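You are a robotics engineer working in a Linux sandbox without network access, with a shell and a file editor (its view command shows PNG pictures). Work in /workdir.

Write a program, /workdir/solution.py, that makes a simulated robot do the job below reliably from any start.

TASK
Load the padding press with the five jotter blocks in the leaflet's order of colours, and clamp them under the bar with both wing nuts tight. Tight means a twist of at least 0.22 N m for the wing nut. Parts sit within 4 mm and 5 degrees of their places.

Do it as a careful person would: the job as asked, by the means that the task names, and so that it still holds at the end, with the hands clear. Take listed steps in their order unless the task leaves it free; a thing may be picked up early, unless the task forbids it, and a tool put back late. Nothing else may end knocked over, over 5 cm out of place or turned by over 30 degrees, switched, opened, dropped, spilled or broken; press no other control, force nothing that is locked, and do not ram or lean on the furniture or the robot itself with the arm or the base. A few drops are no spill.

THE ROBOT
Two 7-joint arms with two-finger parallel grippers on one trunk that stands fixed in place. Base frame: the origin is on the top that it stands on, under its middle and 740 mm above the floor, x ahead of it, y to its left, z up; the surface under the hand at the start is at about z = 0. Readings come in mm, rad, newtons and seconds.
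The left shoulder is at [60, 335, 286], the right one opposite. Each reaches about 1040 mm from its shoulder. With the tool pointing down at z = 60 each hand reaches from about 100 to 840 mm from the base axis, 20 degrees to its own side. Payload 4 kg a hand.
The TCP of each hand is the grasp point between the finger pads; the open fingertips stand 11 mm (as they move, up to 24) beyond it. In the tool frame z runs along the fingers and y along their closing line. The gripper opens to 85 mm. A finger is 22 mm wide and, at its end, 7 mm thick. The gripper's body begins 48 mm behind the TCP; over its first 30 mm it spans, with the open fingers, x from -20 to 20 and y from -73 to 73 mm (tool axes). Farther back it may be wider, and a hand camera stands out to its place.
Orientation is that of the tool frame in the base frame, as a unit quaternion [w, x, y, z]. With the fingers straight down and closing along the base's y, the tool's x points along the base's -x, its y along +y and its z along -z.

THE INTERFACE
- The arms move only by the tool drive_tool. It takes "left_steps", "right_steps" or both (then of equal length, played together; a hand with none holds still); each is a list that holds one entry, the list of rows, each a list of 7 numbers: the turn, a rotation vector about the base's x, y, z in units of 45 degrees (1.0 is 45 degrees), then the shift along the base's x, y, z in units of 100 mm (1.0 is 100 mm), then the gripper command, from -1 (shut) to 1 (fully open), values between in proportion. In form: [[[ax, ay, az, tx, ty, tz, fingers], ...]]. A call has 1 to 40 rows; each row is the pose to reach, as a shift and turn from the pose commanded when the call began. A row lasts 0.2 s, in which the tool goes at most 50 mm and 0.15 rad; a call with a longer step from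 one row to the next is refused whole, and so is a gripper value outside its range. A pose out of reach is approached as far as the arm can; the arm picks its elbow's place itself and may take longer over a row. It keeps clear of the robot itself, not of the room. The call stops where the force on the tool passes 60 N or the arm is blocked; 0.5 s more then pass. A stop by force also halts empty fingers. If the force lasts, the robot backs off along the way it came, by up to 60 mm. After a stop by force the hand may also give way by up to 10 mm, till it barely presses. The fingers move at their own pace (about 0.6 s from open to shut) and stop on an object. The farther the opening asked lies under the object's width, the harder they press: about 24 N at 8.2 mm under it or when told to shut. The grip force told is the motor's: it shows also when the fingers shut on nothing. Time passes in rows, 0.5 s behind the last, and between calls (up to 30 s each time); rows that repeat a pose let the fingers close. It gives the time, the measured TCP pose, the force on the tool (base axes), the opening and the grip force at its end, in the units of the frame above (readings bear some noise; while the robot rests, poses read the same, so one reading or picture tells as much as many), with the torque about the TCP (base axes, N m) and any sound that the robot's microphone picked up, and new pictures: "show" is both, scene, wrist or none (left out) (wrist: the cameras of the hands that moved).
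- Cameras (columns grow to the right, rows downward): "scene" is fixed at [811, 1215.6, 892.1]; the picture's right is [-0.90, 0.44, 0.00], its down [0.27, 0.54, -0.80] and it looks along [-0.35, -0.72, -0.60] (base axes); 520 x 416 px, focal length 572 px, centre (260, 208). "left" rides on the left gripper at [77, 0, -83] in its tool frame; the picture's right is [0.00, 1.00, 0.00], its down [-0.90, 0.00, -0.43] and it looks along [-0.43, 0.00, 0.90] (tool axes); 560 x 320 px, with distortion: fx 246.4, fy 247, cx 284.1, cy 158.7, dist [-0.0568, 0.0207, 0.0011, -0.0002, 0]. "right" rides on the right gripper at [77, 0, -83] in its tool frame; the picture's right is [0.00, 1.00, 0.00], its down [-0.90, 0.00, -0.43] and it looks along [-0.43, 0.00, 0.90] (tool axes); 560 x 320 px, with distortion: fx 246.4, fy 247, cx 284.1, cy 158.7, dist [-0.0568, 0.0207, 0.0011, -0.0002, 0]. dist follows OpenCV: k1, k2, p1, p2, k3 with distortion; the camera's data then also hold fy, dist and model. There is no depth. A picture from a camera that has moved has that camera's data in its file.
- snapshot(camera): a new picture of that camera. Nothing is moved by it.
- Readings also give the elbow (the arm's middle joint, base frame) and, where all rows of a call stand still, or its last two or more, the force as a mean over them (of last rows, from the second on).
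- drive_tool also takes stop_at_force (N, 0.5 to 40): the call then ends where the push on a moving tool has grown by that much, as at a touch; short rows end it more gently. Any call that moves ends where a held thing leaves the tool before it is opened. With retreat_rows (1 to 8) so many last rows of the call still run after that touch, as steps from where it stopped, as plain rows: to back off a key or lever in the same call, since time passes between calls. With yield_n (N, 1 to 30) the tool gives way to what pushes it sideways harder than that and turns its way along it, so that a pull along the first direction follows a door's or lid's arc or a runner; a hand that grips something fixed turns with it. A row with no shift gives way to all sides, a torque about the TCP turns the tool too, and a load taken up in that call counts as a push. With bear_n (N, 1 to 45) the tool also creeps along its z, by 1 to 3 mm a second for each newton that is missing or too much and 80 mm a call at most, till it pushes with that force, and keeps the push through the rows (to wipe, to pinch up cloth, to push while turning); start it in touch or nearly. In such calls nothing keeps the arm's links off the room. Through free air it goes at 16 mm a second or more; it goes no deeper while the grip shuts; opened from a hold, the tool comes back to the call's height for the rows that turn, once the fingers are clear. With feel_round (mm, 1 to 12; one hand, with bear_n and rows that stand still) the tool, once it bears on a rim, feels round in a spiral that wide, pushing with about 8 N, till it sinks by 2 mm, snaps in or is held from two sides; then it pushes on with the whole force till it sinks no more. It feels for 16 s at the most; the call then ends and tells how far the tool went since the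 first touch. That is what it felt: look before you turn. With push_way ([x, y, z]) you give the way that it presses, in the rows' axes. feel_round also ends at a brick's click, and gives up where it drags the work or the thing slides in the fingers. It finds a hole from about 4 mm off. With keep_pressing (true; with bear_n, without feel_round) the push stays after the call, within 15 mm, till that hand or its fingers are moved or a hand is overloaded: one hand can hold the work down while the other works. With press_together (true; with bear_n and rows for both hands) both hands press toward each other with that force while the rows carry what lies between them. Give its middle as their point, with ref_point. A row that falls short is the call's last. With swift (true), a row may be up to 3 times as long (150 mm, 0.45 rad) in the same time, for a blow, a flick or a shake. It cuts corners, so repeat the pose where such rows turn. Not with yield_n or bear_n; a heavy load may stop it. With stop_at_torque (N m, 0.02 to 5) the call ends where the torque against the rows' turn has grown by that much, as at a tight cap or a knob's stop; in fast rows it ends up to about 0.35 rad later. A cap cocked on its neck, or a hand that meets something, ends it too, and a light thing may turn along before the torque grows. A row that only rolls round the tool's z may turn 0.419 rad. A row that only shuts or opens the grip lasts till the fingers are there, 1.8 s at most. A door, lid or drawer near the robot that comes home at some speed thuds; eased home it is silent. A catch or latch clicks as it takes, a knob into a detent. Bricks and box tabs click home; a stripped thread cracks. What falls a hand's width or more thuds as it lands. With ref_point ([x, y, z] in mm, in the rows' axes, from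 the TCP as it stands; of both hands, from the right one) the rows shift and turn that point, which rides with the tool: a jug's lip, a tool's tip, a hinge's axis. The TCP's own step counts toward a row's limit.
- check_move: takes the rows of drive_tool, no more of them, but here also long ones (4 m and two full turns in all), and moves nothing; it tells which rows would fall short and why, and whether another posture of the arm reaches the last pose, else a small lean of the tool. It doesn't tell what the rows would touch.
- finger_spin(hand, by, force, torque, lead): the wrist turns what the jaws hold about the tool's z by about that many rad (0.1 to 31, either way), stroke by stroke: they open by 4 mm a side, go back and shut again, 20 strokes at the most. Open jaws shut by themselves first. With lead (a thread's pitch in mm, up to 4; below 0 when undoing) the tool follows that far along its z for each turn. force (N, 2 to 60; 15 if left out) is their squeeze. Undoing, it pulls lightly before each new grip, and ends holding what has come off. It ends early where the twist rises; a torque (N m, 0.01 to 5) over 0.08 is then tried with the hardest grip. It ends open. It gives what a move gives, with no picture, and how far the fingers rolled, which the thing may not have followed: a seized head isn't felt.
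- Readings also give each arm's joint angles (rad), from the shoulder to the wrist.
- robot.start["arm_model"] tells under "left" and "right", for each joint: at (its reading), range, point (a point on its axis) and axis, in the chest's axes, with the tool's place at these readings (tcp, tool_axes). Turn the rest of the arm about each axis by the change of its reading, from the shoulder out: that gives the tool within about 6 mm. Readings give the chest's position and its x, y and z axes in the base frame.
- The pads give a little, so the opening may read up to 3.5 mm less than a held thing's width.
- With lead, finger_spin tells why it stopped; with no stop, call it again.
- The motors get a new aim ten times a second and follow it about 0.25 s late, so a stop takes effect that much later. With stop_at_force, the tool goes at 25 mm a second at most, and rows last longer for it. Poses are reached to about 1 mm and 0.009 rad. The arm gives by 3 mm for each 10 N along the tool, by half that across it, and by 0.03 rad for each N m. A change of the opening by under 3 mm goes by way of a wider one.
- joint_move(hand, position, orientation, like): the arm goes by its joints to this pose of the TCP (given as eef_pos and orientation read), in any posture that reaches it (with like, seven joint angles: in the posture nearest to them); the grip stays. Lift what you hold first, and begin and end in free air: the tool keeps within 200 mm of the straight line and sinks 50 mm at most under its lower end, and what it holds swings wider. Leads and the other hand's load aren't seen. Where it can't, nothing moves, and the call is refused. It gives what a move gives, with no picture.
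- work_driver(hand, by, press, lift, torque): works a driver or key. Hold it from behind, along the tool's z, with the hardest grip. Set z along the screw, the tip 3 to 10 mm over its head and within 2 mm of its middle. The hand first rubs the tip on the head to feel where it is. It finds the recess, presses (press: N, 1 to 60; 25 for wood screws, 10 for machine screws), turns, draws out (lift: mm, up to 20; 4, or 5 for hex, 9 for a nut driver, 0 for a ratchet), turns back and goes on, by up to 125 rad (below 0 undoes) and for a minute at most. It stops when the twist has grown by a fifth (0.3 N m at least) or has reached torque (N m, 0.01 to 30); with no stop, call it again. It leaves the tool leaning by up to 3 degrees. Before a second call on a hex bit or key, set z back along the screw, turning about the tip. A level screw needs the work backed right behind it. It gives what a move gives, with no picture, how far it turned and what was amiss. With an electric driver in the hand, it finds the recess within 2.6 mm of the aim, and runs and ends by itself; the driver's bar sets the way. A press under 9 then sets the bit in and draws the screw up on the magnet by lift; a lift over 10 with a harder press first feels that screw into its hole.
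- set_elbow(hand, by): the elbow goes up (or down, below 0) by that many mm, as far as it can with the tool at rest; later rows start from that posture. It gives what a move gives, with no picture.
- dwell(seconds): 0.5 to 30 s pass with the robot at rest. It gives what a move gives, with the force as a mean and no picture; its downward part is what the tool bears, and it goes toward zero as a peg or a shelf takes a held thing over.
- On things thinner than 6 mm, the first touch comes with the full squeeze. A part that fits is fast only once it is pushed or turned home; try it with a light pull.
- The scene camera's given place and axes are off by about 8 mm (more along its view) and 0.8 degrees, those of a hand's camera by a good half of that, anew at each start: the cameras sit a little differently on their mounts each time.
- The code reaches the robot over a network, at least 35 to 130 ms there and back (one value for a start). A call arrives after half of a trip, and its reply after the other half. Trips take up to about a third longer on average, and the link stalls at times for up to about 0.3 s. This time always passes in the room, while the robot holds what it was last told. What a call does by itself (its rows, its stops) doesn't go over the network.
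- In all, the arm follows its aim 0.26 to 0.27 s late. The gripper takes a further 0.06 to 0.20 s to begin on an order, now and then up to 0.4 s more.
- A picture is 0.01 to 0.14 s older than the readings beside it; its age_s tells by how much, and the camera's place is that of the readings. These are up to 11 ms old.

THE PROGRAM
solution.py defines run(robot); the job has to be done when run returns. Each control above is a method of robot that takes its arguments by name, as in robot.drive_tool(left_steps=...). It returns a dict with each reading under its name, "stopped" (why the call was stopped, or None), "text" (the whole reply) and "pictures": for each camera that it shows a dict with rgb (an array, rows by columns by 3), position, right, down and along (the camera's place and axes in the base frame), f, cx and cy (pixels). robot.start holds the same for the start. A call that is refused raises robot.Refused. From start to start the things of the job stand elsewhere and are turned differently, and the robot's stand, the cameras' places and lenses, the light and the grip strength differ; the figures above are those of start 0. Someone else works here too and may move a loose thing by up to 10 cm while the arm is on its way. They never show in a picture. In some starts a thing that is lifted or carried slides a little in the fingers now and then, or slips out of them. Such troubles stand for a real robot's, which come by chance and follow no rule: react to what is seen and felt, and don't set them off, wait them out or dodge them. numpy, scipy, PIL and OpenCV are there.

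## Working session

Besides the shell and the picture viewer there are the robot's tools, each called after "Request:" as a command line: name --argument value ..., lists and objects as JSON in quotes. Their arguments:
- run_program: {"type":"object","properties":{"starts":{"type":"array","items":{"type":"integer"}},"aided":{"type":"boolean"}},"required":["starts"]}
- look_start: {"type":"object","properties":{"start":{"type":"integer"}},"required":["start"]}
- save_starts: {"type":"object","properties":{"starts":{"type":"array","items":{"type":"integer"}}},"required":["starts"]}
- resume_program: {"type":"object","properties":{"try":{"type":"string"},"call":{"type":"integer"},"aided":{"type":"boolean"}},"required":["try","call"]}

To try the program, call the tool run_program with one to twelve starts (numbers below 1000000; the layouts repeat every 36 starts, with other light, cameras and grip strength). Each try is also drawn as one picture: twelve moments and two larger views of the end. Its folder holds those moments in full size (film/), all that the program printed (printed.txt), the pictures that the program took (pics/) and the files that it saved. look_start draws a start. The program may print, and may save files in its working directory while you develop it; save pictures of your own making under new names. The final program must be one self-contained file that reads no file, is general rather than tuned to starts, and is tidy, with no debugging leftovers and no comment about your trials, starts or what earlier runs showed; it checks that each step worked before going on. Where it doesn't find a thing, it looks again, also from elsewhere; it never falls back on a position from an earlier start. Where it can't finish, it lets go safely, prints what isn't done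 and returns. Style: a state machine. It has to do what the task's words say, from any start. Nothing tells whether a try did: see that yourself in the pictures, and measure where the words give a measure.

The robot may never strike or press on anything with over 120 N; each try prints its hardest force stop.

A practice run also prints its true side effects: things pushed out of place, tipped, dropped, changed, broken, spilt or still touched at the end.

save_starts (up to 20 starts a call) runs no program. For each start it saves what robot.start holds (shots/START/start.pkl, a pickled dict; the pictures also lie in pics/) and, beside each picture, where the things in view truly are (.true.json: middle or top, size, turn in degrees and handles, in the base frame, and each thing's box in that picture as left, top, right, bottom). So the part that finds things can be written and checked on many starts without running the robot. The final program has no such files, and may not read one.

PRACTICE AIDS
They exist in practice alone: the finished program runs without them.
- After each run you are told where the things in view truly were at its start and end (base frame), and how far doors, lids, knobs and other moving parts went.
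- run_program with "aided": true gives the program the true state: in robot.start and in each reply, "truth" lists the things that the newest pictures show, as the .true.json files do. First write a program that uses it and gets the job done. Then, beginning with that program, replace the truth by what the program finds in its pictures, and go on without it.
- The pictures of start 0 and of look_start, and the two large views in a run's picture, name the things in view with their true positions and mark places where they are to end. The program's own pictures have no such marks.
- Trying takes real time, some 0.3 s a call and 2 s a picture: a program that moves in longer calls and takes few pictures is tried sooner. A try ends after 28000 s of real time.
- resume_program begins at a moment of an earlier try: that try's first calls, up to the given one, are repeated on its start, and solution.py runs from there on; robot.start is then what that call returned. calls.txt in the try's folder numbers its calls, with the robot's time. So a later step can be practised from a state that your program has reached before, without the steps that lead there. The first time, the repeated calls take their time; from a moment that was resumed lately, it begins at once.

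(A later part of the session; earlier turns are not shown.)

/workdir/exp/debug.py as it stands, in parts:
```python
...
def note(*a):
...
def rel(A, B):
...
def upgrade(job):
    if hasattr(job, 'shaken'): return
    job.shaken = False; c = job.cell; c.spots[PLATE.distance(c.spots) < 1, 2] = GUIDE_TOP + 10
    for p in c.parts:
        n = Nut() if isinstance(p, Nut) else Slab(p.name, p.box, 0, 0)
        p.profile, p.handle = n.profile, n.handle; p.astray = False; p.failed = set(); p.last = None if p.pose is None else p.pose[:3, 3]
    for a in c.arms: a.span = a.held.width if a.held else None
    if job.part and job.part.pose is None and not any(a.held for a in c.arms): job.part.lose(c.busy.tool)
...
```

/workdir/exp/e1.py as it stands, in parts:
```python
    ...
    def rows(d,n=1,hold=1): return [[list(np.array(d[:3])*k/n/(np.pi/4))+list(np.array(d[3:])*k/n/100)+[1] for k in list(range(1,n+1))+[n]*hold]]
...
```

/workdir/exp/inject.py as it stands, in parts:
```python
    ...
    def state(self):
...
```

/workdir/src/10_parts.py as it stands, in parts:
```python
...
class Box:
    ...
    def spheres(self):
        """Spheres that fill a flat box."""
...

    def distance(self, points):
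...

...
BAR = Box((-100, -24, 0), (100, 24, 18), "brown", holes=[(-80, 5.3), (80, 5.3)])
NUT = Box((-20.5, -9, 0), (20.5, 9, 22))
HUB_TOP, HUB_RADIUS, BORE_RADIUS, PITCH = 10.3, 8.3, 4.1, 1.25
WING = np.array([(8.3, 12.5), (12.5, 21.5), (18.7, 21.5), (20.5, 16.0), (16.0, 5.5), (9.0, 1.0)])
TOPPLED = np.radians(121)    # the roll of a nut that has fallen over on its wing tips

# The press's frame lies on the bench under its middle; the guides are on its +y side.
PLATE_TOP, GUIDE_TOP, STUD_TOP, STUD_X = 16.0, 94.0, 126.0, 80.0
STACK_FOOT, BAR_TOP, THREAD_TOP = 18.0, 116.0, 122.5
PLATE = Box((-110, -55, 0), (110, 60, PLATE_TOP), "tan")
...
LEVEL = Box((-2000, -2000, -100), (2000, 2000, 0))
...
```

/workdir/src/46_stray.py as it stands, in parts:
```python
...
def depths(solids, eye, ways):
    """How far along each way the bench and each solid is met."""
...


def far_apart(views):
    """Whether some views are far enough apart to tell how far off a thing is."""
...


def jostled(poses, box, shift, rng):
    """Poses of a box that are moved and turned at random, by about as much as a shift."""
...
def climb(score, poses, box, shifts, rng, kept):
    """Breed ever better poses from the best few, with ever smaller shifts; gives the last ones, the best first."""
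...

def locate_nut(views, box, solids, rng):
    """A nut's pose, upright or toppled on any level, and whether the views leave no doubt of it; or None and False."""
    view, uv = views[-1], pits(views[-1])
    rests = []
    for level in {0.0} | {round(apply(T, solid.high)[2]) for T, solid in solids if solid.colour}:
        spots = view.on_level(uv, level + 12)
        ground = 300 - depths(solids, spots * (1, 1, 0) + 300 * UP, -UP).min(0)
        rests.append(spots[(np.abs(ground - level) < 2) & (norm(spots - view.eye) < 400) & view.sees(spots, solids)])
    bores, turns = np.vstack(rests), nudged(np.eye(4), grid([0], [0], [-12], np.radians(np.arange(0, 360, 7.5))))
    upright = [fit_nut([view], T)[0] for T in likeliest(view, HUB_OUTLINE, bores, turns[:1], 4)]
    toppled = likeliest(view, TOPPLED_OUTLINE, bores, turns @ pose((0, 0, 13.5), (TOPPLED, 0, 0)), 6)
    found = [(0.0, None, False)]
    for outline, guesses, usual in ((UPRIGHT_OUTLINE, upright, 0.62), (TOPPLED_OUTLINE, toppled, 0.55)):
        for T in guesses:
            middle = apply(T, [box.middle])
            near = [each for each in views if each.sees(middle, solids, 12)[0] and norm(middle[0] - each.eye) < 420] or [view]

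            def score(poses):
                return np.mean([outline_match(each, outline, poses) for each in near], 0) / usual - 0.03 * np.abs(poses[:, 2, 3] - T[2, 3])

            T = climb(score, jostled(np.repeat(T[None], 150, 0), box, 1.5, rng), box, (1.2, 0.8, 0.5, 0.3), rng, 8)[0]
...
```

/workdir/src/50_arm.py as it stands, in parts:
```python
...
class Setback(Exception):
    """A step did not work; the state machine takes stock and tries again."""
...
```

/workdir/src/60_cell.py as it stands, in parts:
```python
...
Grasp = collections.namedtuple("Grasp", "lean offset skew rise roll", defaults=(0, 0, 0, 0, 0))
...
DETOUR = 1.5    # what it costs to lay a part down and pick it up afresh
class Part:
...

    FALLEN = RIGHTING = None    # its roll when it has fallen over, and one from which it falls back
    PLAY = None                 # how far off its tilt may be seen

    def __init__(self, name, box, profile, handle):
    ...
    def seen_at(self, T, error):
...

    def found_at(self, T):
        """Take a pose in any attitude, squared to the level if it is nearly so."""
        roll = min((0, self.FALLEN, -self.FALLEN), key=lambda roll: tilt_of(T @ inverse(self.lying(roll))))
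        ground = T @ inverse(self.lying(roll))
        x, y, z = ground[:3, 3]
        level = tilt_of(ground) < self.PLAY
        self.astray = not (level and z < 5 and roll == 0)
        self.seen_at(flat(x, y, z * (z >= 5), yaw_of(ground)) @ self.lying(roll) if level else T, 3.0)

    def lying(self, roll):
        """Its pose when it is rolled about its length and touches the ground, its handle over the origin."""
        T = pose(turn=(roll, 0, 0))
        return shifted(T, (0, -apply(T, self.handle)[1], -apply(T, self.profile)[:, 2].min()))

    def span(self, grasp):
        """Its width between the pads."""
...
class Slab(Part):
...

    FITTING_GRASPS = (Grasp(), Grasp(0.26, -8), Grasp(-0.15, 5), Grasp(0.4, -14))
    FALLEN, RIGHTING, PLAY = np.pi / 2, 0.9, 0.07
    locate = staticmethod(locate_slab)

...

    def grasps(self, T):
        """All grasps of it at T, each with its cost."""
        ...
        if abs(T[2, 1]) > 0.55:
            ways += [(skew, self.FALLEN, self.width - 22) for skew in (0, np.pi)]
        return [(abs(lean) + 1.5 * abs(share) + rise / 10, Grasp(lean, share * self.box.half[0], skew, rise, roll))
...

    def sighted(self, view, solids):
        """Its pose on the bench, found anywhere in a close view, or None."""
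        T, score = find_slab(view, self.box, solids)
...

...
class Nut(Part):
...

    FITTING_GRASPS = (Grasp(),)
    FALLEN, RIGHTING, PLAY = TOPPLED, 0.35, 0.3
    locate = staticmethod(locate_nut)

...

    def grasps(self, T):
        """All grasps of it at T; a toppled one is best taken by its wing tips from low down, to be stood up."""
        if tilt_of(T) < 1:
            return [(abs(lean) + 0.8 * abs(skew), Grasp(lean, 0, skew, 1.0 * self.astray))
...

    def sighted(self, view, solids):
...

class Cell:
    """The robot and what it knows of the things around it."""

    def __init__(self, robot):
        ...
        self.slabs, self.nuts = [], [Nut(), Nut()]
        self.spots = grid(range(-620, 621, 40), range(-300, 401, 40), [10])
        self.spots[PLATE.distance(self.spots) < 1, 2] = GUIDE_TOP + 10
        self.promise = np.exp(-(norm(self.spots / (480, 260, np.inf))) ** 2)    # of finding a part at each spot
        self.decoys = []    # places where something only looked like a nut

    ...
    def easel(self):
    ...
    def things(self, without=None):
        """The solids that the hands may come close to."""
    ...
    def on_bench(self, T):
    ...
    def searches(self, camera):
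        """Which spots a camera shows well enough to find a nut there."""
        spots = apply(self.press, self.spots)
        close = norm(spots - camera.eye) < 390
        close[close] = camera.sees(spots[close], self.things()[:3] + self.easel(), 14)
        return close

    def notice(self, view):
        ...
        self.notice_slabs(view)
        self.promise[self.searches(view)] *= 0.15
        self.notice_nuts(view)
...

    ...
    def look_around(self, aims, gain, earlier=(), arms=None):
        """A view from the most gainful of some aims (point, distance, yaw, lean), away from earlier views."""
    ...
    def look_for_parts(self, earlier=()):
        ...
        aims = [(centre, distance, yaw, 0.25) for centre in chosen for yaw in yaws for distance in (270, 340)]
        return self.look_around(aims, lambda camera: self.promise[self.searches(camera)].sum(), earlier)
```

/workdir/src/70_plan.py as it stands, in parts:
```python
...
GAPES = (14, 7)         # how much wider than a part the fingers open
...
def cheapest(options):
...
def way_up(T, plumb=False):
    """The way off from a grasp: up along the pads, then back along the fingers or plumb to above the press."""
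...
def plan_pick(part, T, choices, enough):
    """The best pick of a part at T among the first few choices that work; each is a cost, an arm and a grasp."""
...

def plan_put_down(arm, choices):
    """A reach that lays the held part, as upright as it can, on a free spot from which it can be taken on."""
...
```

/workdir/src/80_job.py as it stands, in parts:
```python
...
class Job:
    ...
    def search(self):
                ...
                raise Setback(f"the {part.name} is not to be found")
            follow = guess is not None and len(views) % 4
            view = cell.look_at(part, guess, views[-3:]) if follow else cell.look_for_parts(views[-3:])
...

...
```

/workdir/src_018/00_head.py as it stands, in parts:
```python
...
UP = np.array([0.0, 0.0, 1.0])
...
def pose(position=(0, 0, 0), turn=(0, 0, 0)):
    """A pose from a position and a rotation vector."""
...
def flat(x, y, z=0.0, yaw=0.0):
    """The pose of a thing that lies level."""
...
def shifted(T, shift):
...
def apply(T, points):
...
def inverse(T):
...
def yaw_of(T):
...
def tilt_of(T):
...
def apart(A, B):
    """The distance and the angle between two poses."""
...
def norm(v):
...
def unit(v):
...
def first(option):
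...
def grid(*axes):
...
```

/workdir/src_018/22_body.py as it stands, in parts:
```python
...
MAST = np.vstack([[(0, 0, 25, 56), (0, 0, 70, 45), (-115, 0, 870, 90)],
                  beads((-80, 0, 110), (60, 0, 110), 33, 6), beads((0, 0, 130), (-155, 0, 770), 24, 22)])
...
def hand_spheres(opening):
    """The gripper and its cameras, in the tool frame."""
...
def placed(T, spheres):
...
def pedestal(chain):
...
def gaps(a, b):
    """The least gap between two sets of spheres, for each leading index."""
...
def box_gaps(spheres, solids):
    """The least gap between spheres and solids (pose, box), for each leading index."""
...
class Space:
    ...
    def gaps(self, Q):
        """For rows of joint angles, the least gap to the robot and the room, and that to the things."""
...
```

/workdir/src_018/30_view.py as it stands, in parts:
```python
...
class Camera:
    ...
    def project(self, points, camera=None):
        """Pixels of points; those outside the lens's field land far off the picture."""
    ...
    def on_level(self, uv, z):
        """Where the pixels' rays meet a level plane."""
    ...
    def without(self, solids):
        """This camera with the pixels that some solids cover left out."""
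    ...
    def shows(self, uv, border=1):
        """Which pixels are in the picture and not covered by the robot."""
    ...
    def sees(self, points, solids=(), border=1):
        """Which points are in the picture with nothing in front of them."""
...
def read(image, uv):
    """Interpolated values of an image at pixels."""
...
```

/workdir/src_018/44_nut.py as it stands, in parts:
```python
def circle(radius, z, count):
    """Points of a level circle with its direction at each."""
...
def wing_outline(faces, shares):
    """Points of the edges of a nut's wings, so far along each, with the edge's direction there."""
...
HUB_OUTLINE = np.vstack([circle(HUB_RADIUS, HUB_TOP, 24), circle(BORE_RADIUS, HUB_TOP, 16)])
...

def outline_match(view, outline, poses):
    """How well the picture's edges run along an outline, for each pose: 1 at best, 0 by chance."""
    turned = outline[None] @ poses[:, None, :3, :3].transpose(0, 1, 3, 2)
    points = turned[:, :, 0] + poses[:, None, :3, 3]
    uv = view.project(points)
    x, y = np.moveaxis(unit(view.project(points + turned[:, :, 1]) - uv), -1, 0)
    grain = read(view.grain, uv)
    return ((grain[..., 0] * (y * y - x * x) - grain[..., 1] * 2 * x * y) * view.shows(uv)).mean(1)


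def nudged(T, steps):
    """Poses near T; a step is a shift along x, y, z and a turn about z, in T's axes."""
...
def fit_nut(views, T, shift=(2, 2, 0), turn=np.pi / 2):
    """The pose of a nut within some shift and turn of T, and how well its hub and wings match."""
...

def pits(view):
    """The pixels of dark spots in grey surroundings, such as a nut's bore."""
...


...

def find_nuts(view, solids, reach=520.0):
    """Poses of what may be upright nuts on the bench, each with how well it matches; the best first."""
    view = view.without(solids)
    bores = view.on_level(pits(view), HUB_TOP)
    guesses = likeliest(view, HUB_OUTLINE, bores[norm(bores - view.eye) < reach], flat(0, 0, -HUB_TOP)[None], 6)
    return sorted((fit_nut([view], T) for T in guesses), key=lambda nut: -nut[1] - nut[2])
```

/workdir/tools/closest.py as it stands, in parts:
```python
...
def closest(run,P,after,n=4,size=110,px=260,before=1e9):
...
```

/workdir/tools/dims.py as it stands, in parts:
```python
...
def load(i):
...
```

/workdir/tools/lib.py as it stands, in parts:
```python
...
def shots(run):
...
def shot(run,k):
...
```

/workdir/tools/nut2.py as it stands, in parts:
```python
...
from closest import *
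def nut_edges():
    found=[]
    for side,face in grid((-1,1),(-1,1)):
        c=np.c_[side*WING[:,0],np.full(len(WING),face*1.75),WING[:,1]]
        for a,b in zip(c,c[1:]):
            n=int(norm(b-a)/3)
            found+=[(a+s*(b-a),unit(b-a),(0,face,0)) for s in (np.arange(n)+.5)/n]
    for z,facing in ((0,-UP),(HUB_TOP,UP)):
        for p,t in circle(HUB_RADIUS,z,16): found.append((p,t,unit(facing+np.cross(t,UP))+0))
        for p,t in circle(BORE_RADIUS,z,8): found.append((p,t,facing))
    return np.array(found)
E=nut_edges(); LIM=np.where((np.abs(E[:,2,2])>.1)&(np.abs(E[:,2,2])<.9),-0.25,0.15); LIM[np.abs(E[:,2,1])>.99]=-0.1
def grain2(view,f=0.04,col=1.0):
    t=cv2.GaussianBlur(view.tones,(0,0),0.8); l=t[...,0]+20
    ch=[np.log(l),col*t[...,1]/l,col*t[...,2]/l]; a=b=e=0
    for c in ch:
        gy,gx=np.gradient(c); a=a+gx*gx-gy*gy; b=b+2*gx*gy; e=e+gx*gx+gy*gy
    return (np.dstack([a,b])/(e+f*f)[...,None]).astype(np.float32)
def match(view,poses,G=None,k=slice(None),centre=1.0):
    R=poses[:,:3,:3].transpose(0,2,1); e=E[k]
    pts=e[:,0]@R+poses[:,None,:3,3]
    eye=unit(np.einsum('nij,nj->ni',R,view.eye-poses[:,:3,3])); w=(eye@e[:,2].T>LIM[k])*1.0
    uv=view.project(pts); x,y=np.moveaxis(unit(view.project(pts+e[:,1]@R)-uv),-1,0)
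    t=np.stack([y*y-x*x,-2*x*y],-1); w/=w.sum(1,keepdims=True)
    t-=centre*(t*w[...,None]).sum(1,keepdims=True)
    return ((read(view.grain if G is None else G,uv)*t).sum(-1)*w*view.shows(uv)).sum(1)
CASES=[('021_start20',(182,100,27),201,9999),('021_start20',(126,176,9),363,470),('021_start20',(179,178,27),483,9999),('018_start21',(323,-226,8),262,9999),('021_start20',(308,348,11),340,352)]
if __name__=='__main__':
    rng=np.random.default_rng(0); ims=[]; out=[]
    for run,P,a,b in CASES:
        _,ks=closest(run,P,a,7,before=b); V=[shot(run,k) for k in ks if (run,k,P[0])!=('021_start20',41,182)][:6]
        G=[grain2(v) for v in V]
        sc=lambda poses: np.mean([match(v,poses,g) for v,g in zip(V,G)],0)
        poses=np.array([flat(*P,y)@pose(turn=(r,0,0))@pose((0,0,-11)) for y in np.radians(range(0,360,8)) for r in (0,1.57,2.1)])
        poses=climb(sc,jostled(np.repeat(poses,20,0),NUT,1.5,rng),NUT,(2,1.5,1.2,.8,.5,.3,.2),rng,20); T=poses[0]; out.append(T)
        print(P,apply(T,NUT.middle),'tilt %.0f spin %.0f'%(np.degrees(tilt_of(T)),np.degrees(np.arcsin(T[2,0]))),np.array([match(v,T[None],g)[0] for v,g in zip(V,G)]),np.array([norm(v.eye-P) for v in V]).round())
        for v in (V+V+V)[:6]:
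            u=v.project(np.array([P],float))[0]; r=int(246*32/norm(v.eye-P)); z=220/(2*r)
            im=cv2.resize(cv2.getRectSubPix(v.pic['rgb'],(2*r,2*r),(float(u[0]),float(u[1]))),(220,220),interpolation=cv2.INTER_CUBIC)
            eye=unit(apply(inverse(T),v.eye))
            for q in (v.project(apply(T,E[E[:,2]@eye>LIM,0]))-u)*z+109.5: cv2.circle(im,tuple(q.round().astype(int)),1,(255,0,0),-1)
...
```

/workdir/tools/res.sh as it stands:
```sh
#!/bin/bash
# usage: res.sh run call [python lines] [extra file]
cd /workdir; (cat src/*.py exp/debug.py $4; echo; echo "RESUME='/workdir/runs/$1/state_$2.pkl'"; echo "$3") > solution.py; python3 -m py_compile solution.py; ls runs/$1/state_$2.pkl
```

View /workdir/view/a.png

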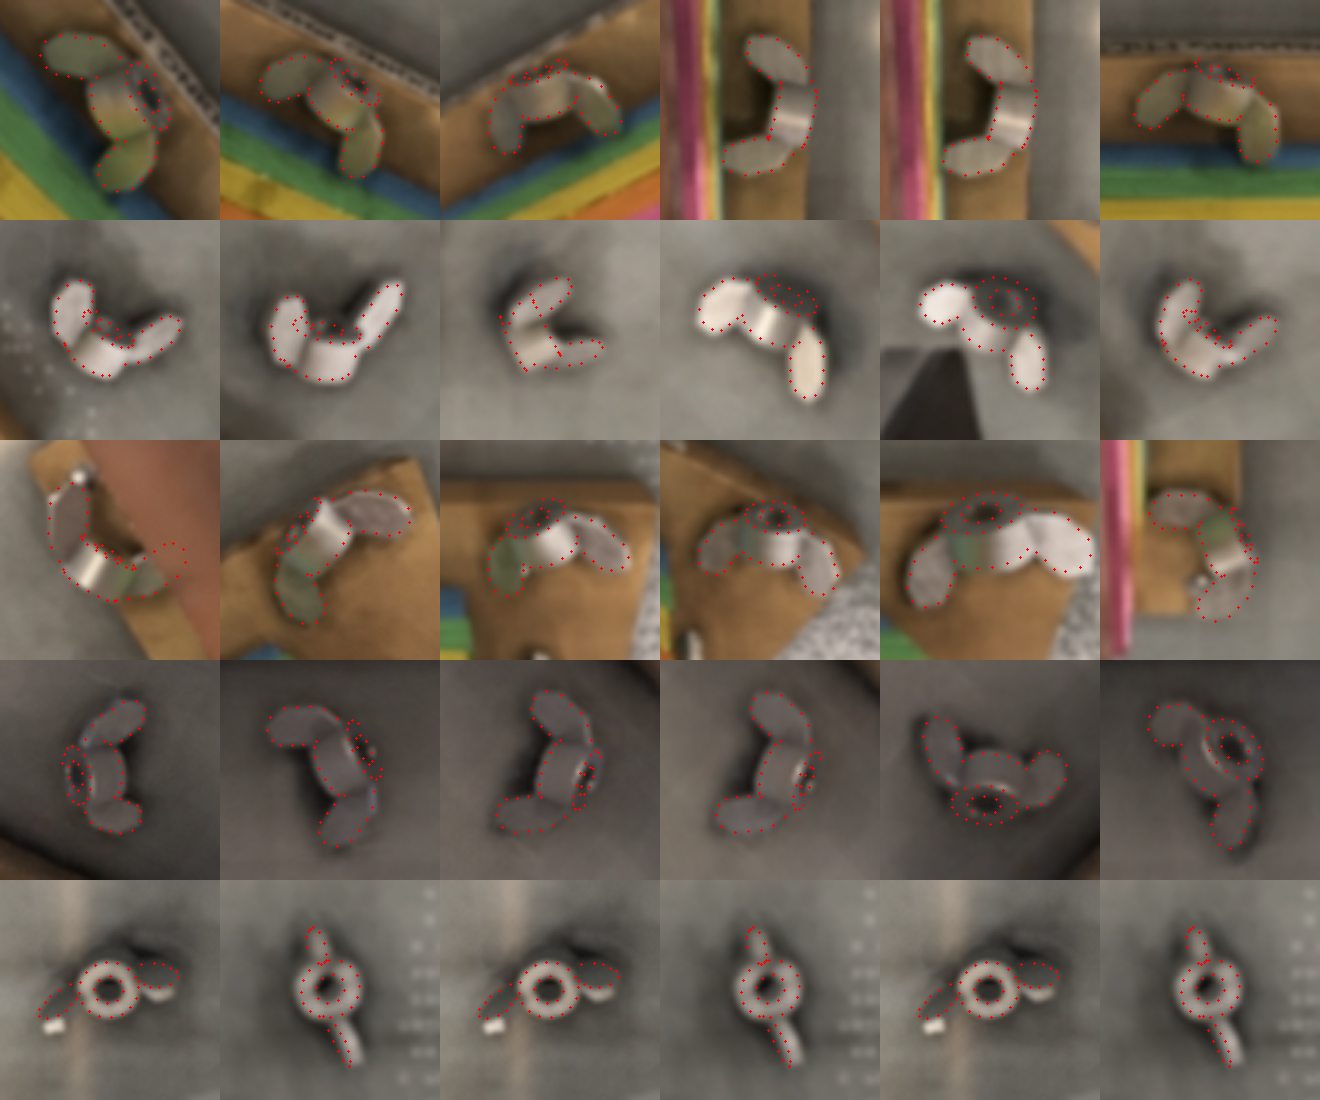

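```bash
cd /workdir; export OMP_NUM_THREADS=1 OPENBLAS_NUM_THREADS=1; cat > tools/nut3.py <<'EOF'
import sys; sys.path.insert(0,'/workdir/tools')
from nut2 import *
def match_s(view,poses,G,shifts,k=slice(None)):
    R=poses[:,:3,:3].transpose(0,2,1); e=E[k]
    pts=e[:,0]@R+poses[:,None,:3,3]
    eye=unit(np.einsum('nij,nj->ni',R,view.eye-poses[:,:3,3])); w=(eye@e[:,2].T>LIM[k])*1.0
    uv=view.project(pts); x,y=np.moveaxis(unit(view.project(pts+e[:,1]@R)-uv),-1,0)
    t=np.stack([y*y-x*x,-2*x*y],-1); w/=w.sum(1,keepdims=True)
    t=(t-(t*w[...,None]).sum(1,keepdims=True))*w[...,None]
    g=read(G,uv[:,None].astype(np.float32)+shifts[:,None].astype(np.float32))
    return (g.reshape(len(poses),len(shifts),-1)@t.reshape(len(poses),-1,1).astype(np.float32))[...,0]
ATT=np.array([flat(0,0,h,y)@pose(turn=(r,0,0))@flat(0,0,-11,s) for r,s,h,n in ((0,0,11,18),(1.57,.26,9,36),(1.57,-.26,9,36),(2.11,0,7.5,36)) for y in np.radians(np.arange(n)*10)])
def cands(view,G,n,sig=6):
    m=norm(G); d=cv2.GaussianBlur(m,(0,0),sig)-norm(cv2.GaussianBlur(G,(0,0),sig))
    pk=(d==ndimage.maximum_filter(d,13))&(view.hidden==0); uv=np.argwhere(pk)[:,::-1].astype(float); return uv[np.argsort(-d[pk])]
def search(view,G,solids,n=24):
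    uv=cands(view,G,n); spots=[]
    for level in {0.0}|{round(apply(T,s.high)[2]) for T,s in solids if s.colour}:
        P=view.on_level(uv,level+9); ground=300-depths(solids,P*(1,1,0)+300*UP,-UP).min(0)
        ok=(np.abs(ground-level)<2)&(norm(P-view.eye)<400)&view.sees(P,solids,8)
        spots+=[(k,P[k]) for k in np.flatnonzero(ok)]
    spots=sorted(spots,key=first)[:n]; out=[]
    for rank,(k,P) in enumerate(spots):
        near=P+grid(*[np.arange(-10,10.1,2)]*2,[0]); sh=view.project(near)-uv[k]
        poses=ATT.copy(); poses[:,:3,3]+=P-9*UP
        S=match_s(view,poses,G,sh); i,j=np.unravel_index(S.argmax(),S.shape)
        out.append((S[i,j],shifted(poses[i],near[j]-P),rank))
    return sorted(out,key=first,reverse=True)
if __name__=='__main__':
    TS=pickle.load(open('/workdir/tools/nut_cases.pkl','rb')); f,col=float(sys.argv[1]),float(sys.argv[2]); rows=[];fk=[];tt=[]
    for run,step in (('021_start20',3),('018_start21',1)):
        for k,s in list(enumerate(shots(run)))[::step]:
            if s['picture']['f']>400 or (run=='018_start21' and not 262<s['call']<310): continue
            v=shot(run,k); c=state(run,v.call)[0].cell; v=v.without(c.easel()); solids=[t for t in c.things() if t[1].colour or t[1].half[2]>30]
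            true=[T for T,(r,P,a,b) in zip(TS,CASES) if r==run and a<v.call<b]
            t=time.process_time(); G=grain2(v,f,col)*(v.hidden==0)[...,None]; F=search(v,G,solids); tt.append(time.process_time()-t)
            for T in true:
                M=apply(T,[NUT.middle])
                if v.sees(apply(T,E[:,0]),solids,3).mean()>.8 and norm(M[0]-v.eye)<400:
                    m=[(s_,r,n) for n,(s_,U,r) in enumerate(F) if norm(apply(U,NUT.middle)-M[0])<5]; rows.append((norm(M[0]-v.eye),*(m[0] if m else (0,99,99)),match(v,T[None],G)[0]))
            fk+=[(s_,k,*U[:3,3]) for s_,U,r in F if all(norm(U[:2,3]-T[:2,3])>25 for T in TS) and norm(U[:2,3]-(269,-194))>80 and norm(U[:2,3]-(178,-229))>30 and norm(U[:2,3]-(115,-99))>30][:1]
    R=np.array(rows); print(len(R),'time %.2f'%np.mean(tt),'found',(R[:,2]<99).mean(),'top3',(R[:,3]<3).mean(),'score pct',np.percentile(R[R[:,2]<99,1],(10,50,90)),'true',np.percentile(R[:,4],(10,50,90)),'rank',np.percentile(R[R[:,2]<99,2],(50,90)))
    fk=np.array(sorted(fk)); print('fakes',np.percentile(fk[:,0],(50,90)),'\n',fk[-4:]); print(R[R[:,3]>=3][:8])
EOF
timeout 280 python3 tools/nut3.py 0.04 1; timeout 280 python3 tools/nut3.py 0.025 1
```

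```text
30 time 1.70 found 0.8666666666666667 top3 0.8333333333333334 score pct [0.33 0.47 0.58] true [0.2  0.48 0.6 ] rank [1. 6.]
fakes [0.3  0.39] 
 [[   0.4    36.    777.65 -144.02    8.99]
 [   0.42  180.    437.24  781.84   -0.  ]
 [   0.43   70.    319.75 -530.7     0.  ]
 [   0.47   69.    319.05 -529.93    0.  ]]
[[252.86   0.32   9.     3.     0.37]
 [342.83   0.    99.    99.     0.21]
 [342.85   0.    99.    99.     0.2 ]
 [353.98   0.    99.    99.     0.09]
 [281.9    0.    99.    99.     0.27]]
30 time 2.08 found 0.8666666666666667 top3 0.8 score pct [0.37 0.5  0.62] true [0.22 0.52 0.64] rank [1. 5.]
fakes [0.34 0.43] 
 [[   0.43   70.    319.41 -530.83    0.  ]
 [   0.46  180.    437.24  781.84   -0.  ]
 [   0.46   72.    226.34 -123.81  116.  ]
 [   0.51   69.    319.89 -529.64    0.  ]]
[[292.8    0.38   5.     3.     0.52]
 [252.86   0.34   7.     5.     0.42]
 [342.83   0.    99.    99.     0.23]
 [342.85   0.    99.    99.     0.22]
 [353.98   0.    99.    99.     0.12]
 [281.9    0.    99.    99.     0.3 ]]
```

```bash
cd /workdir; export OMP_NUM_THREADS=1 OPENBLAS_NUM_THREADS=1; timeout 280 python3 tools/nut3.py 0.03 0 | head -2; timeout 280 python3 tools/nut3.py 0.04 0.6 | head -2
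```

```text
30 time 1.99 found 0.8333333333333334 top3 0.8 score pct [0.33 0.47 0.58] true [0.2  0.47 0.6 ] rank [1.  4.6]
fakes [0.31 0.4 ] 
30 time 1.87 found 0.8666666666666667 top3 0.8333333333333334 score pct [0.32 0.46 0.56] true [0.19 0.46 0.6 ] rank [1. 5.]
fakes [0.29 0.36] 
```

```bash
cd /workdir; python3 - <<'EOF'
def sub(path, old, new, count=1):
    s = open(path).read()
    assert s.count(old) >= 1, (path, old)
    open(path, 'w').write(s.replace(old, new, count))
sub('src/10_parts.py', '''TOPPLED = np.radians(121)    # the roll of a nut that has fallen over on its wing tips
''', '''ON_SIDE, ON_WINGS = np.radians([90, 121])    # how far a nut that has fallen over is rolled
''')
N = 'src/44_nut.py'
s = open(N).read()
a, b = s.index('TOPPLED_OUTLINE'), s.index('\n\ndef outline_match')
s = s[:a] + s[b:]
a = s.index('def pits(view):')
s = s[:a] + '''def find_nuts(view, solids, reach=520.0):
    """Poses of what may be upright nuts on the bench, found by their dark bores, each with how well it matches."""
    view = view.without(solids)
    dark = (view.light == ndimage.minimum_filter(view.light, 3)) & (view.light < ndimage.uniform_filter(view.light, 11) - 0.02)
    uv = np.argwhere(dark & (ndimage.uniform_filter(view.hsv[..., 1], 11) < 0.45))[:, ::-1].astype(float)
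    bores = view.on_level(np.vstack([uv[view.shows(uv)], view.centre]), HUB_TOP)
    near = (bores[norm(bores - view.eye) < reach, None] + grid((-1.6, 0, 1.6), (-1.6, 0, 1.6), [-HUB_TOP])).reshape(-1, 3)
    if not len(near):
        return []
    poses = nudged(np.eye(4), np.c_[near, np.zeros(len(near))])
    scores, guesses = outline_match(view, HUB_OUTLINE[::2], poses), []
    for k in np.argsort(-scores)[:120]:
        if scores[k] > 0.15 and all(norm(near[k] - T[:3, 3]) > 12 for T in guesses):
            guesses.append(poses[k])
    return sorted((fit_nut([view], T) for T in guesses[:6]), key=lambda nut: -nut[1] - nut[2])
'''
s = s.replace('''def outline_match(view, outline, poses):
    """How well the picture's edges run along an outline, for each pose: 1 at best, 0 by chance."""
    turned = outline[None] @ poses[:, None, :3, :3].transpose(0, 1, 3, 2)
    points = turned[:, :, 0] + poses[:, None, :3, 3]
    uv = view.project(points)
    x, y = np.moveaxis(unit(view.project(points + turned[:, :, 1]) - uv), -1, 0)
    grain = read(view.grain, uv)
    return ((grain[..., 0] * (y * y - x * x) - grain[..., 1] * 2 * x * y) * view.shows(uv)).mean(1)
''', '''def drawn(view, outline, poses):
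    """An outline's pixels for each pose, and the grain that it would give the picture there."""
    turns = poses[:, :3, :3].transpose(0, 2, 1)
    points = outline[:, 0] @ turns + poses[:, None, :3, 3]
    uv = view.project(points)
    x, y = np.moveaxis(unit(view.project(points + outline[:, 1] @ turns) - uv), -1, 0)
    return uv, np.stack([y * y - x * x, -2 * x * y], -1)


def outline_match(view, outline, poses):
    """How well the picture's edges run along an outline, for each pose: 1 at best, 0 by chance."""
    uv, grain = drawn(view, outline, poses)
    return ((read(view.grain, uv) * grain).sum(-1) * view.shows(uv)).mean(1)
''')
open(N, 'w').write(s)

S = 'src/46_stray.py'
s = open(S).read()
a = s.index('def locate_nut(')
s = s[:a] + '''def nut_edges():
    """All edges of a nut: points, directions, and the ways that they face, shorter where that matters less."""
    shares = [(0.17, 0.5, 0.83), (0.25, 0.75), (0.5,), (0.17, 0.5, 0.83), (0.25, 0.75)]
    edges = [(wing_outline([face], shares), (0, face, 0)) for face in (-1, 1)]
    for z, face in ((0, -UP), (HUB_TOP, UP)):
        edges += [(circle(BORE_RADIUS, z, 8), face), (circle(HUB_RADIUS, z, 16), 0.28 * (face + circle(1, 0, 16)[:, 0]))]
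    return np.vstack([np.stack([outline[:, 0], outline[:, 1], 0 * outline[:, 0] + face], 1) for outline, face in edges])


NUT_EDGES = nut_edges()
NUT_RESTS = np.array([flat(0, 0, height, yaw) @ pose(turn=(roll, 0, 0)) @ flat(*-NUT.middle, spin)
                      for roll, spin, height in ((0, 0, 11), (ON_SIDE, 0.26, 9), (ON_SIDE, -0.26, 9), (ON_WINGS, 0, 7.5))
                      for yaw in np.radians(range(0, 360 if roll else 180, 12))])


def nut_match(view, poses, shifts=np.zeros((1, 2))):
    """How well a view shows a nut in any attitude, for each pose and shift in pixels; stripes count for nothing."""
    uv, grain = drawn(view, NUT_EDGES, poses)
    weights = np.einsum("ni,nij,ej->ne", unit(view.eye - poses[:, :3, 3]), poses[:, :3, :3], NUT_EDGES[:, 2]) > -0.1
    weights = (weights / weights.sum(1, keepdims=True))[..., None]
    grain = (grain - (grain * weights).sum(1, keepdims=True)) * weights * view.shows(uv)[..., None]
    seen = read(view.grain, np.float32(uv[:, None]) + np.float32(shifts[:, None]))
    return (seen.reshape(len(poses), len(shifts), -1) @ np.float32(grain).reshape(len(poses), -1, 1))[..., 0]


def knots(view, solids):
    """Points on the bench and the solids where a view has edges of many directions, the most marked first."""
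    grain = view.grain * (view.hidden == 0)[..., None]
    mixed = cv2.GaussianBlur(norm(grain), (0, 0), 6) - norm(cv2.GaussianBlur(grain, (0, 0), 6))
    peaks = (mixed == ndimage.maximum_filter(mixed, 13)) & (view.hidden == 0)
    uv = np.argwhere(peaks)[np.argsort(-mixed[peaks]), ::-1].astype(float)
    levels = {0} | {round(apply(T, solid.high)[2]) for T, solid in solids if solid.colour}
    points = np.stack([view.on_level(uv, level + 9) for level in levels], 1).reshape(-1, 3)
    ground = 300 - depths(solids, points * (1, 1, 0) + 300 * UP, -UP).min(0)
    return points[(np.abs(points[:, 2] - 9 - ground) < 2) & (norm(points - view.eye) < 400) & view.sees(points, solids, 8)]


def locate_nut(views, box, solids, rng):
    """A nut's pose in any attitude and whether the views leave no doubt of it; or None and False."""
    view, steps, guesses = views[-1], grid(*[np.arange(-10, 10.1, 2)] * 2, [0]), []
    for point in knots(view, solids)[:18]:
        poses = flat(*point - 9 * UP) @ NUT_RESTS
        scores = nut_match(view, poses, view.project(point + steps) - view.project(point))
        rest, step = np.unravel_index(scores.argmax(), scores.shape)
        guesses.append((scores.max(), shifted(poses[rest], steps[step])))
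    found = [(0.0, None, False)]
    for _, T in sorted(guesses, key=first)[-4:]:
        points = apply(T, NUT_EDGES[::4, 0]) + 2 * UP
        near = [each for each in views if each is view or each.sees(points, solids).mean() > 0.85 and apart(T, each.pose)[0] < 340]

        def score(poses):
            rise = (poses[:, 2] - T[2]) @ np.r_[box.middle, 1]
            return np.mean([nut_match(each, poses)[:, 0] for each in near], 0) - 0.004 * rise ** 2

        best = climb(score, jostled(np.repeat(T[None], 200, 0), box, 1.5, rng), box, (1.5, 1.1, 0.8, 0.5, 0.3), rng, 8)[0]
        found.append((score(best[None])[0], best, far_apart(near)))
    merit, T, ranged = max(found, key=lambda nut: nut[0] + 0.08 * nut[2])
    note('located', T is not None and rel(np.eye(4), T), '%.2f' % merit, ranged, np.sort([f[0] for f in found])[-3:])  # dbg
    return T if merit > 0.38 else None, merit > 0.42 and ranged
'''
open(S, 'w').write(s)

C = 'src/60_cell.py'
sub(C, '''    FALLEN = RIGHTING = None    # its roll when it has fallen over, and one from which it falls back
    PLAY = None                 # how far off its tilt may be seen
''', '''    ROLLS = ()    # how far it may lie rolled about its length
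    PLAY = 0.0    # how far off its tilt may be seen
''')
s = open(C).read()
a, b = s.index('    def found_at(self, T):'), s.index('    def lying(self, roll):')
s = s[:a] + '''    def found_at(self, T):
        """Take a pose in any attitude, squared to the level if it is nearly so."""
        roll = self.roll_of(T)
        ground = T @ inverse(self.lying(roll))
        x, y, z = apply(T, self.handle) - apply(self.lying(roll), self.handle)
        level = tilt_of(ground) < self.PLAY
        self.astray = not (level and z < 5 and roll == 0)
        self.seen_at(flat(x, y, z * (z >= 5), yaw_of(ground)) @ self.lying(roll) if level else T, 3.0)

    def roll_of(self, T):
        """The way of lying that is nearest to a pose."""
        roll = np.arctan2(T[2, 1], T[2, 2])
        return np.copysign(min(self.ROLLS, key=lambda rest: abs(rest - abs(roll))), roll)

''' + s[b:]
a, b = s.index('        if tilt_of(T) < 1:'), s.index('    def sighted(self, view, solids):\n        found = [fit_nut')
s = s[:a] + '''        roll = abs(self.roll_of(T))
        if not roll:
            return [(abs(lean) + 0.8 * abs(skew), Grasp(lean, 0, skew, 1.0 * self.astray))
                    for lean in LEANS for skew in (0, -0.35, 0.35, np.pi / 2)]
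        return [(abs(lean) + abs(offset) / 5 + np.clip(5 * (roll - righted), 0, 2 * DETOUR), Grasp(lean, offset, skew, -0.7, roll))
                for lean in LEANS + (1.1,) for offset in (0, -5, 5)
                for skew, righted in ((-np.pi / 2, 0.9 + lean), (np.pi / 2, 1.3 - lean))]

''' + s[b:]
open(C, 'w').write(s)
sub(C, "    FALLEN, RIGHTING, PLAY = np.pi / 2, 0.9, 0.07\n", "    ROLLS, PLAY = (0, ON_SIDE), 0.07\n")
sub(C, "    FALLEN, RIGHTING, PLAY = TOPPLED, 0.35, 0.3\n", "    ROLLS, PLAY = (0, ON_SIDE, ON_WINGS), 0.45\n")
sub(C, "(skew, self.FALLEN, self.width - 22)", "(skew, ON_SIDE, self.width - 22)")
sub(C, '''a toppled one is best taken by its wing tips from low down, to be stood up."""''', '''a fallen one is taken by its wing tips, best so that the hand can stand it up."""''')
sub(C, '''        self.spots = grid(range(-620, 621, 40), range(-300, 401, 40), [10])
        self.spots[PLATE.distance(self.spots) < 1, 2] = GUIDE_TOP + 10
''', '''        self.spots = SPOTS
''')
sub(C, "close[close] = camera.sees(spots[close], self.things()[:3] + self.easel(), 14)\n        return close",
       "close[close] = camera.sees(spots[close], self.things() + self.easel(), 14)\n        return close * np.interp(distances, (250, 390), (0.88, 0.65))")
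sub(C, "        close = norm(spots - camera.eye) < 390\n", "        distances = norm(spots - camera.eye)\n        close = distances < 390\n")
sub(C, '"""Which spots a camera shows well enough to find a nut there."""', '"""For each spot, the chance that a camera would show a nut there."""')
sub(C, "self.promise[self.searches(view)] *= 0.15", "self.promise *= 1 - self.searches(view)")
sub(C, "lambda camera: self.promise[self.searches(camera)].sum(), earlier)", "lambda camera: self.promise @ self.searches(camera), earlier)")
s = open(C).read()
s = s.replace("        self.spots = SPOTS\n", "").replace("self.spots", "SPOTS")
s = s.replace('''class Cell:
''', '''# Where a missing part is looked for, in the press's frame: on the bench, the plate and the bar.
SPOTS = grid(range(-620, 621, 40), range(-325, 401, 40), [10])
SPOTS[PLATE.distance(SPOTS) < 1, 2] += PLATE_TOP
SPOTS[BAR.distance(SPOTS * (1, 1, 0)) < 1, 2] = BAR_TOP + 10


class Cell:
''')
open(C, 'w').write(s)
sub(C, '''        nearby = np.exp(-0.5 * (norm(centres[:, None] - SPOTS) / 110) ** 2) @ self.promise
        chosen = apply(self.press, centres[np.argsort(-nearby * self.rng.uniform(0.5, 1, len(centres)))[:10]])
        aims = [(centre, distance, yaw, 0.25) for centre in chosen for yaw in yaws for distance in (270, 340)]
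        return self.look_around(aims, lambda camera: self.promise @ self.searches(camera), earlier)
''', '''        nearby = np.exp(-0.5 * (norm(centres[:, None] - SPOTS) / 110) ** 2) @ self.promise
        chosen = apply(self.press, centres[np.argsort(-nearby * self.rng.uniform(0.3, 1, len(centres)))[:10]])
        aims = [(centre, distance, yaw, 0.25) for centre in [*chosen, self.press[:3, 3]] for yaw in yaws for distance in (270, 340)]
        return self.look_around(aims, lambda camera: self.promise @ self.searches(camera), earlier)
''')

P = 'src/70_plan.py'
s = open(P).read()
a = s.index('def plan_put_down(')
s = s[:a] + '''def free_spots(arm, choices):
    """Level poses on the bench with room for the held part, each with its cost; the best first."""
    cell = arm.cell
    lays = [flat(*spot, yaw) for spot in apply(cell.press, grid(range(-500, 501, 50), range(-200, 300, 45), [0]))
            for yaw in np.radians(range(0, 360, 45))]
    spots, shapes = np.array(lays)[:, :3, 3], np.array([placed(T, arm.held.box.spheres()[::3]) for T in lays])
    bases = np.vstack([MAST] + [pedestal(each.chain) for each in cell.arms])
    room = np.minimum(box_gaps(shapes, cell.things()) - 40, np.minimum(box_gaps(shapes, cell.room()), gaps(shapes, bases)) - 60)
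    off_range = {each: np.maximum(np.abs(norm((spots - each.chain.shoulder)[:, :2]) - 470) - 150, 0) for each in cell.arms}
    rank = (norm(spots - arm.tool[:3, 3]) + 0.5 * norm(spots - cell.press[:3, 3]) - 2 * np.minimum(room, 50)
            + 3 * off_range[arm] + 5 * np.min([off_range[each] + 30 * (each is not arm) for _, each, _ in choices], 0))
    return [(rank[k] / 300, lays[k]) for k in np.argsort(rank + cell.rng.uniform(0, 60, len(rank))) if room[k] > 0]


def plan_put_down(arm, choices):
    """A reach that lays the held part, as upright as it can, where it can be taken on; and its pose there."""
    part, hand = arm.held, hand_spheres(arm.width + GAPES[0])
    spots, space = free_spots(arm, choices)[:400], arm.space(hand)
    for roll in sorted(0.15 * np.arange(-14, 15), key=abs):
        tool, rest = part.lying(roll) @ inverse(arm.hold), part.lying(part.roll_of(part.lying(roll)))
        if tool[2, 2] > -0.35 or box_gaps(placed(tool, hand), [(np.eye(4), LEVEL)]) < (0 if roll else -3):
            continue
        fallen = [(cost, each, grasp) for cost, grasp in part.grasps(rest) for each in arm.cell.arms]
        options = []
        for cost, lay in spots:
            reach = arm.reach(way_up(lay @ tool), space, -3, 15)
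            onward = reach and plan_pick(part, lay @ rest, fallen if part.roll_of(rest) else choices, 1)
            if onward:
                options.append((cost + reach.cost + 1.5 * onward.cost, reach, lay @ part.lying(roll)))
            if len(options) == 10:
                break
        if options:
            return cheapest(options)[1:]
    raise Setback(f"there is no free spot for the {part.name}")
'''
open(P, 'w').write(s)
sub('src/80_job.py', "follow = guess is not None and len(views) % 4", "follow = guess is not None and cell.on_bench(guess) and len(views) % 4")
sub('exp/debug.py', "c.spots[PLATE.distance(c.spots) < 1, 2] = GUIDE_TOP + 10", "c.promise = np.exp(-(norm(SPOTS / (480, 260, np.inf))) ** 2) * 0.2")
EOF
tools/build.sh exp/debug.py
cat > tools/t_nutpairs.py <<'EOF'
import sys; sys.path.insert(0,'/workdir/tools')
from closest import *
import lib
CASES=[('021_start20',(182,100,27),201,9999),('021_start20',(126,176,9),363,470),('021_start20',(179,178,27),483,9999),('018_start21',(323,-226,8),262,9999),('021_start20',(308,348,11),340,352)]
TS=pickle.load(open('/workdir/tools/nut_cases.pkl','rb'))
last=[None]; lib.note=lambda *a: last.__setitem__(0,a)
rng=np.random.default_rng(0)
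def solids_of(run,v,skip):
    c=state(run,v.call)[0].cell
    return c,[t for t in c.things() if t[1].colour or t[1].half[2]>30]+[(T,NUT) for T,(r,P,a,b) in zip(TS,CASES) if r==run and a<v.call<b and P!=skip]
if sys.argv[1]=='true':
  for (run,P,a,b),T0 in zip(CASES,TS):
    _,ks=closest(run,P,a,9,before=b); row=[]
    for i,j in zip(ks,ks[1:]+ks[:1]):
        V=[shot(run,k) for k in (i,j)]; c,S=solids_of(run,V[1],P); t=time.process_time()
        T,sure=locate_nut([v.without(c.easel()) for v in V],NUT,S,rng)
        e=(norm(apply(T,NUT.middle)-apply(T0,NUT.middle)),np.degrees(np.arccos(min(T[:3,2]@T0[:3,2],1)))) if T is not None else (-1,-1)
        row.append('%s%s%s(%.0f,%.0f)'%(last[0][2],'R' if last[0][3] else '','!' if sure else '',*e))
    print(P,' '.join(row),'%.1fs'%(time.process_time()-t))
else:
  run='021_start20'; ks=[k for k,s in enumerate(shots(run)) if s['picture']['f']<400]; out=[]
  for i,j in list(zip(ks,ks[1:]))[::2]:
    V=[shot(run,k) for k in (i,j)]; c,S=solids_of(run,V[1],None)
    T,sure=locate_nut([v.without(c.easel()) for v in V],NUT,S,rng); out.append((float(last[0][2]),bool(last[0][3]),j,last[0][1]))
  print(np.percentile([o[0] for o in out],(50,75,90))); [print(o) for o in sorted(out)[-12:]]
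EOF
export OMP_NUM_THREADS=1 OPENBLAS_NUM_THREADS=1; timeout 280 python3 tools/t_nutpairs.py true;  timeout 280 python3 tools/t_nutpairs.py fake
```

```text
2230 solution.py
(182, 100, 27) 0.71(0,1) 0.66(2,1) 0.54(2,2) 0.58R!(1,1) 0.62(2,1) 0.57R!(2,1) 0.35(-1,-1) 0.64(2,5) 0.29R(-1,-1) 1.4s
(126, 176, 9) 0.58(2,6) 0.51R!(2,7) 0.53R!(1,5) 0.62R!(1,4) 0.60R!(1,1) 0.37R(-1,-1) 0.47R!(1,4) 0.58(2,1) 0.58R!(1,2) 1.6s
(179, 178, 27) 0.42R(1,3) 0.37(-1,-1) 0.40(2,2) 0.47(3,4) 0.44R!(1,1) 0.53(84,43) 0.43R!(1,5) 0.58(2,1) 0.44R!(1,1) 1.6s
(323, -226, 8) 0.61R!(0,0) 0.57(0,3) 0.54(0,3) 0.54R!(1,2) 0.60(1,11) 0.62(1,9) 0.52R!(0,1) 0.53R!(0,1) 0.62(1,2) 1.6s
(308, 348, 11) 0.65R!(0,3) 0.64R!(1,7) 1.6s
[0.36 0.44 0.5 ]
(0.49, False, 98, '[163.8 97.4 43.2 | 80.6 57.6 62.5]')
(0.5, False, 38, '[269.7 -191.6 -0.1 | -1.3 -11.3 141.9]')
(0.5, False, 67, '[163.5 91.5 41.7 | 74.5 52.9 74.2]')
(0.5, False, 138, '[261.5 135.4 15.9 | 1.2 -13.2 94.1]')
(0.51, False, 136, '[163.1 95.4 43.1 | 81.5 57.6 61.1]')
(0.51, False, 191, '[163.5 95.9 42.9 | 81.1 56.7 59.8]')
(0.52, False, 107, '[163.3 101.2 42.7 | 82.0 55.8 63.8]')
(0.53, False, 87, '[113.3 -101.0 0.1 | 3.7 15.8 149.5]')
(0.54, False, 13, '[177.1 -229.0 -0.1 | 7.4 -0.7 133.4]')
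(0.57, False, 45, '[308.5 349.9 -0.7 | -1.9 -8.8 104.4]')
(0.6, False, 82, '[161.8 101.6 41.8 | 88.0 45.2 78.5]')
(0.64, False, 85, '[114.9 -99.2 1.9 | -2.3 -3.2 114.3]')
```

```bash
cd /workdir; python3 - <<'EOF'
def sub(path, old, new, count=1):
    s = open(path).read()
    assert s.count(old) >= 1, (path, old)
    open(path, 'w').write(s.replace(old, new, count))
S = 'src/46_stray.py'
sub(S, '''    levels = {0} | {round(apply(T, solid.high)[2]) for T, solid in solids if solid.colour}
''', '''    floors = [(T, solid) for T, solid in solids if solid.colour]
    levels = {0} | {round(apply(T, floor.high)[2]) for T, floor in floors}
''')
sub(S, "ground = 300 - depths(solids, points", "ground = 300 - depths(floors, points")
sub(S, '''        guesses.append((scores.max(), shifted(poses[rest], steps[step])))
''', '''        T = shifted(poses[rest], steps[step])
        if box_gaps(placed(T, np.array([[*box.middle, 3]])), solids) > 0:
            guesses.append((scores.max(), T))
''')
sub('tools/t_nutpairs.py', "[print(o) for o in sorted(out)[-12:]]", "[print(o) for o in sorted(out)[-7:]]; [print(o) for o in sorted(o for o in out if o[1])[-4:]]")
EOF
export OMP_NUM_THREADS=1 OPENBLAS_NUM_THREADS=1; timeout 400 python3 tools/t_nutpairs.py fake; tools/res.sh 018_start20 199 "STOP=7; MOST_SETBACKS=12; DROPS.update(n=5, spread=(130,70), centre=(0,-110), tilt=0.4)" exp/inject.py
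```

```text
[0.33 0.37 0.45]
(0.46, False, 100, '[260.6 130.5 95.1 | 14.2 2.3 105.2]')
(0.46, False, 160, '[335.1 853.2 -0.4 | -3.0 -4.9 170.0]')
(0.5, False, 38, '[269.7 -191.6 -0.1 | -1.3 -11.3 141.9]')
(0.53, False, 87, '[113.3 -101.0 0.1 | 3.7 15.8 149.5]')
(0.54, False, 13, '[177.1 -229.0 -0.1 | 7.4 -0.7 133.4]')
(0.57, False, 45, '[308.5 349.9 -0.7 | -1.9 -8.8 104.4]')
(0.64, False, 85, '[114.9 -99.2 1.9 | -2.3 -3.2 114.3]')
(0.25, True, 191, '[174.5 -9.8 28.9 | -34.6 -147.1 -93.6]')
(0.28, True, 74, '[226.9 16.9 122.9 | -32.1 -107.4 -121.6]')
(0.28, True, 180, '[439.2 779.9 1.0 | -0.5 10.5 172.7]')
(0.32, True, 118, '[648.6 486.7 0.7 | -5.5 -9.1 81.3]')
runs/018_start20/state_199.pkl
```

Request:
resume_program --try "018_start20" --call 199 --aided true

```text
start 20: the program ran to its end; ended at 597 s after 67 calls; force stops 0; side effects: none; picture: runs/022_start20/film.png
truly, at the start (base frame, mm): jotter block middle [379.0, 332.0, 8.0], turned 3.0 degrees; jotter block middle [207.0, 428.0, 8.0], turned 50.0 degrees; jotter block middle [472.0, 435.0, 8.0], turned -11.0 degrees; jotter block middle [334.0, 222.0, 8.0], turned -90.0 degrees; pressing bar middle [347.0, -268.0, 9.0], turned -105.0 degrees; leaflet middle [559.0, 48.0, 133.0], turned -77.0 degrees; paint brush middle [655.0, 550.0, 8.0], turned -78.0 degrees
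truly, at the end (base frame, mm): jotter block middle [224.0, 100.0, 26.0], turned -90.0 degrees; jotter block middle [224.0, 101.0, 42.0], turned 89.0 degrees; jotter block middle [224.0, 99.0, 58.0], turned 90.0 degrees; jotter block middle [225.0, 101.0, 74.0], turned -90.0 degrees; jotter block middle [225.0, 99.0, 90.0], turned -90.0 degrees; pressing bar middle [227.0, 98.0, 107.0], turned -90.0 degrees; wing nut middle [149.0, 91.0, 9.0], turned 156.0 degrees
Setback: let go on purpose.
Setback: joint_move was refused: it found no way there; nothing moved.
Setback: joint_move was refused: it found no way there; nothing moved.
Setback: joint_move was refused: it found no way there; nothing moved.
Setback: joint_move was refused: it found no way there; nothing moved.
Setback: joint_move was refused: it found no way there; nothing moved.
Setback: joint_move was refused: it found no way there; nothing moved.
Setback: joint_move was refused: it found no way there; nothing moved.
Setback: joint_move was refused: it found no way there; nothing moved.
Setback: joint_move was refused: it found no way there; nothing moved.
Setback: joint_move was refused: it found no way there; nothing moved.
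Setback: joint_move was refused: it found no way there; nothing moved.
Setback: joint_move was refused: it found no way there; nothing moved.
Not done: the wing nut is not in its place; the wing nut is not in its place.
cpu 54 calls 266
```

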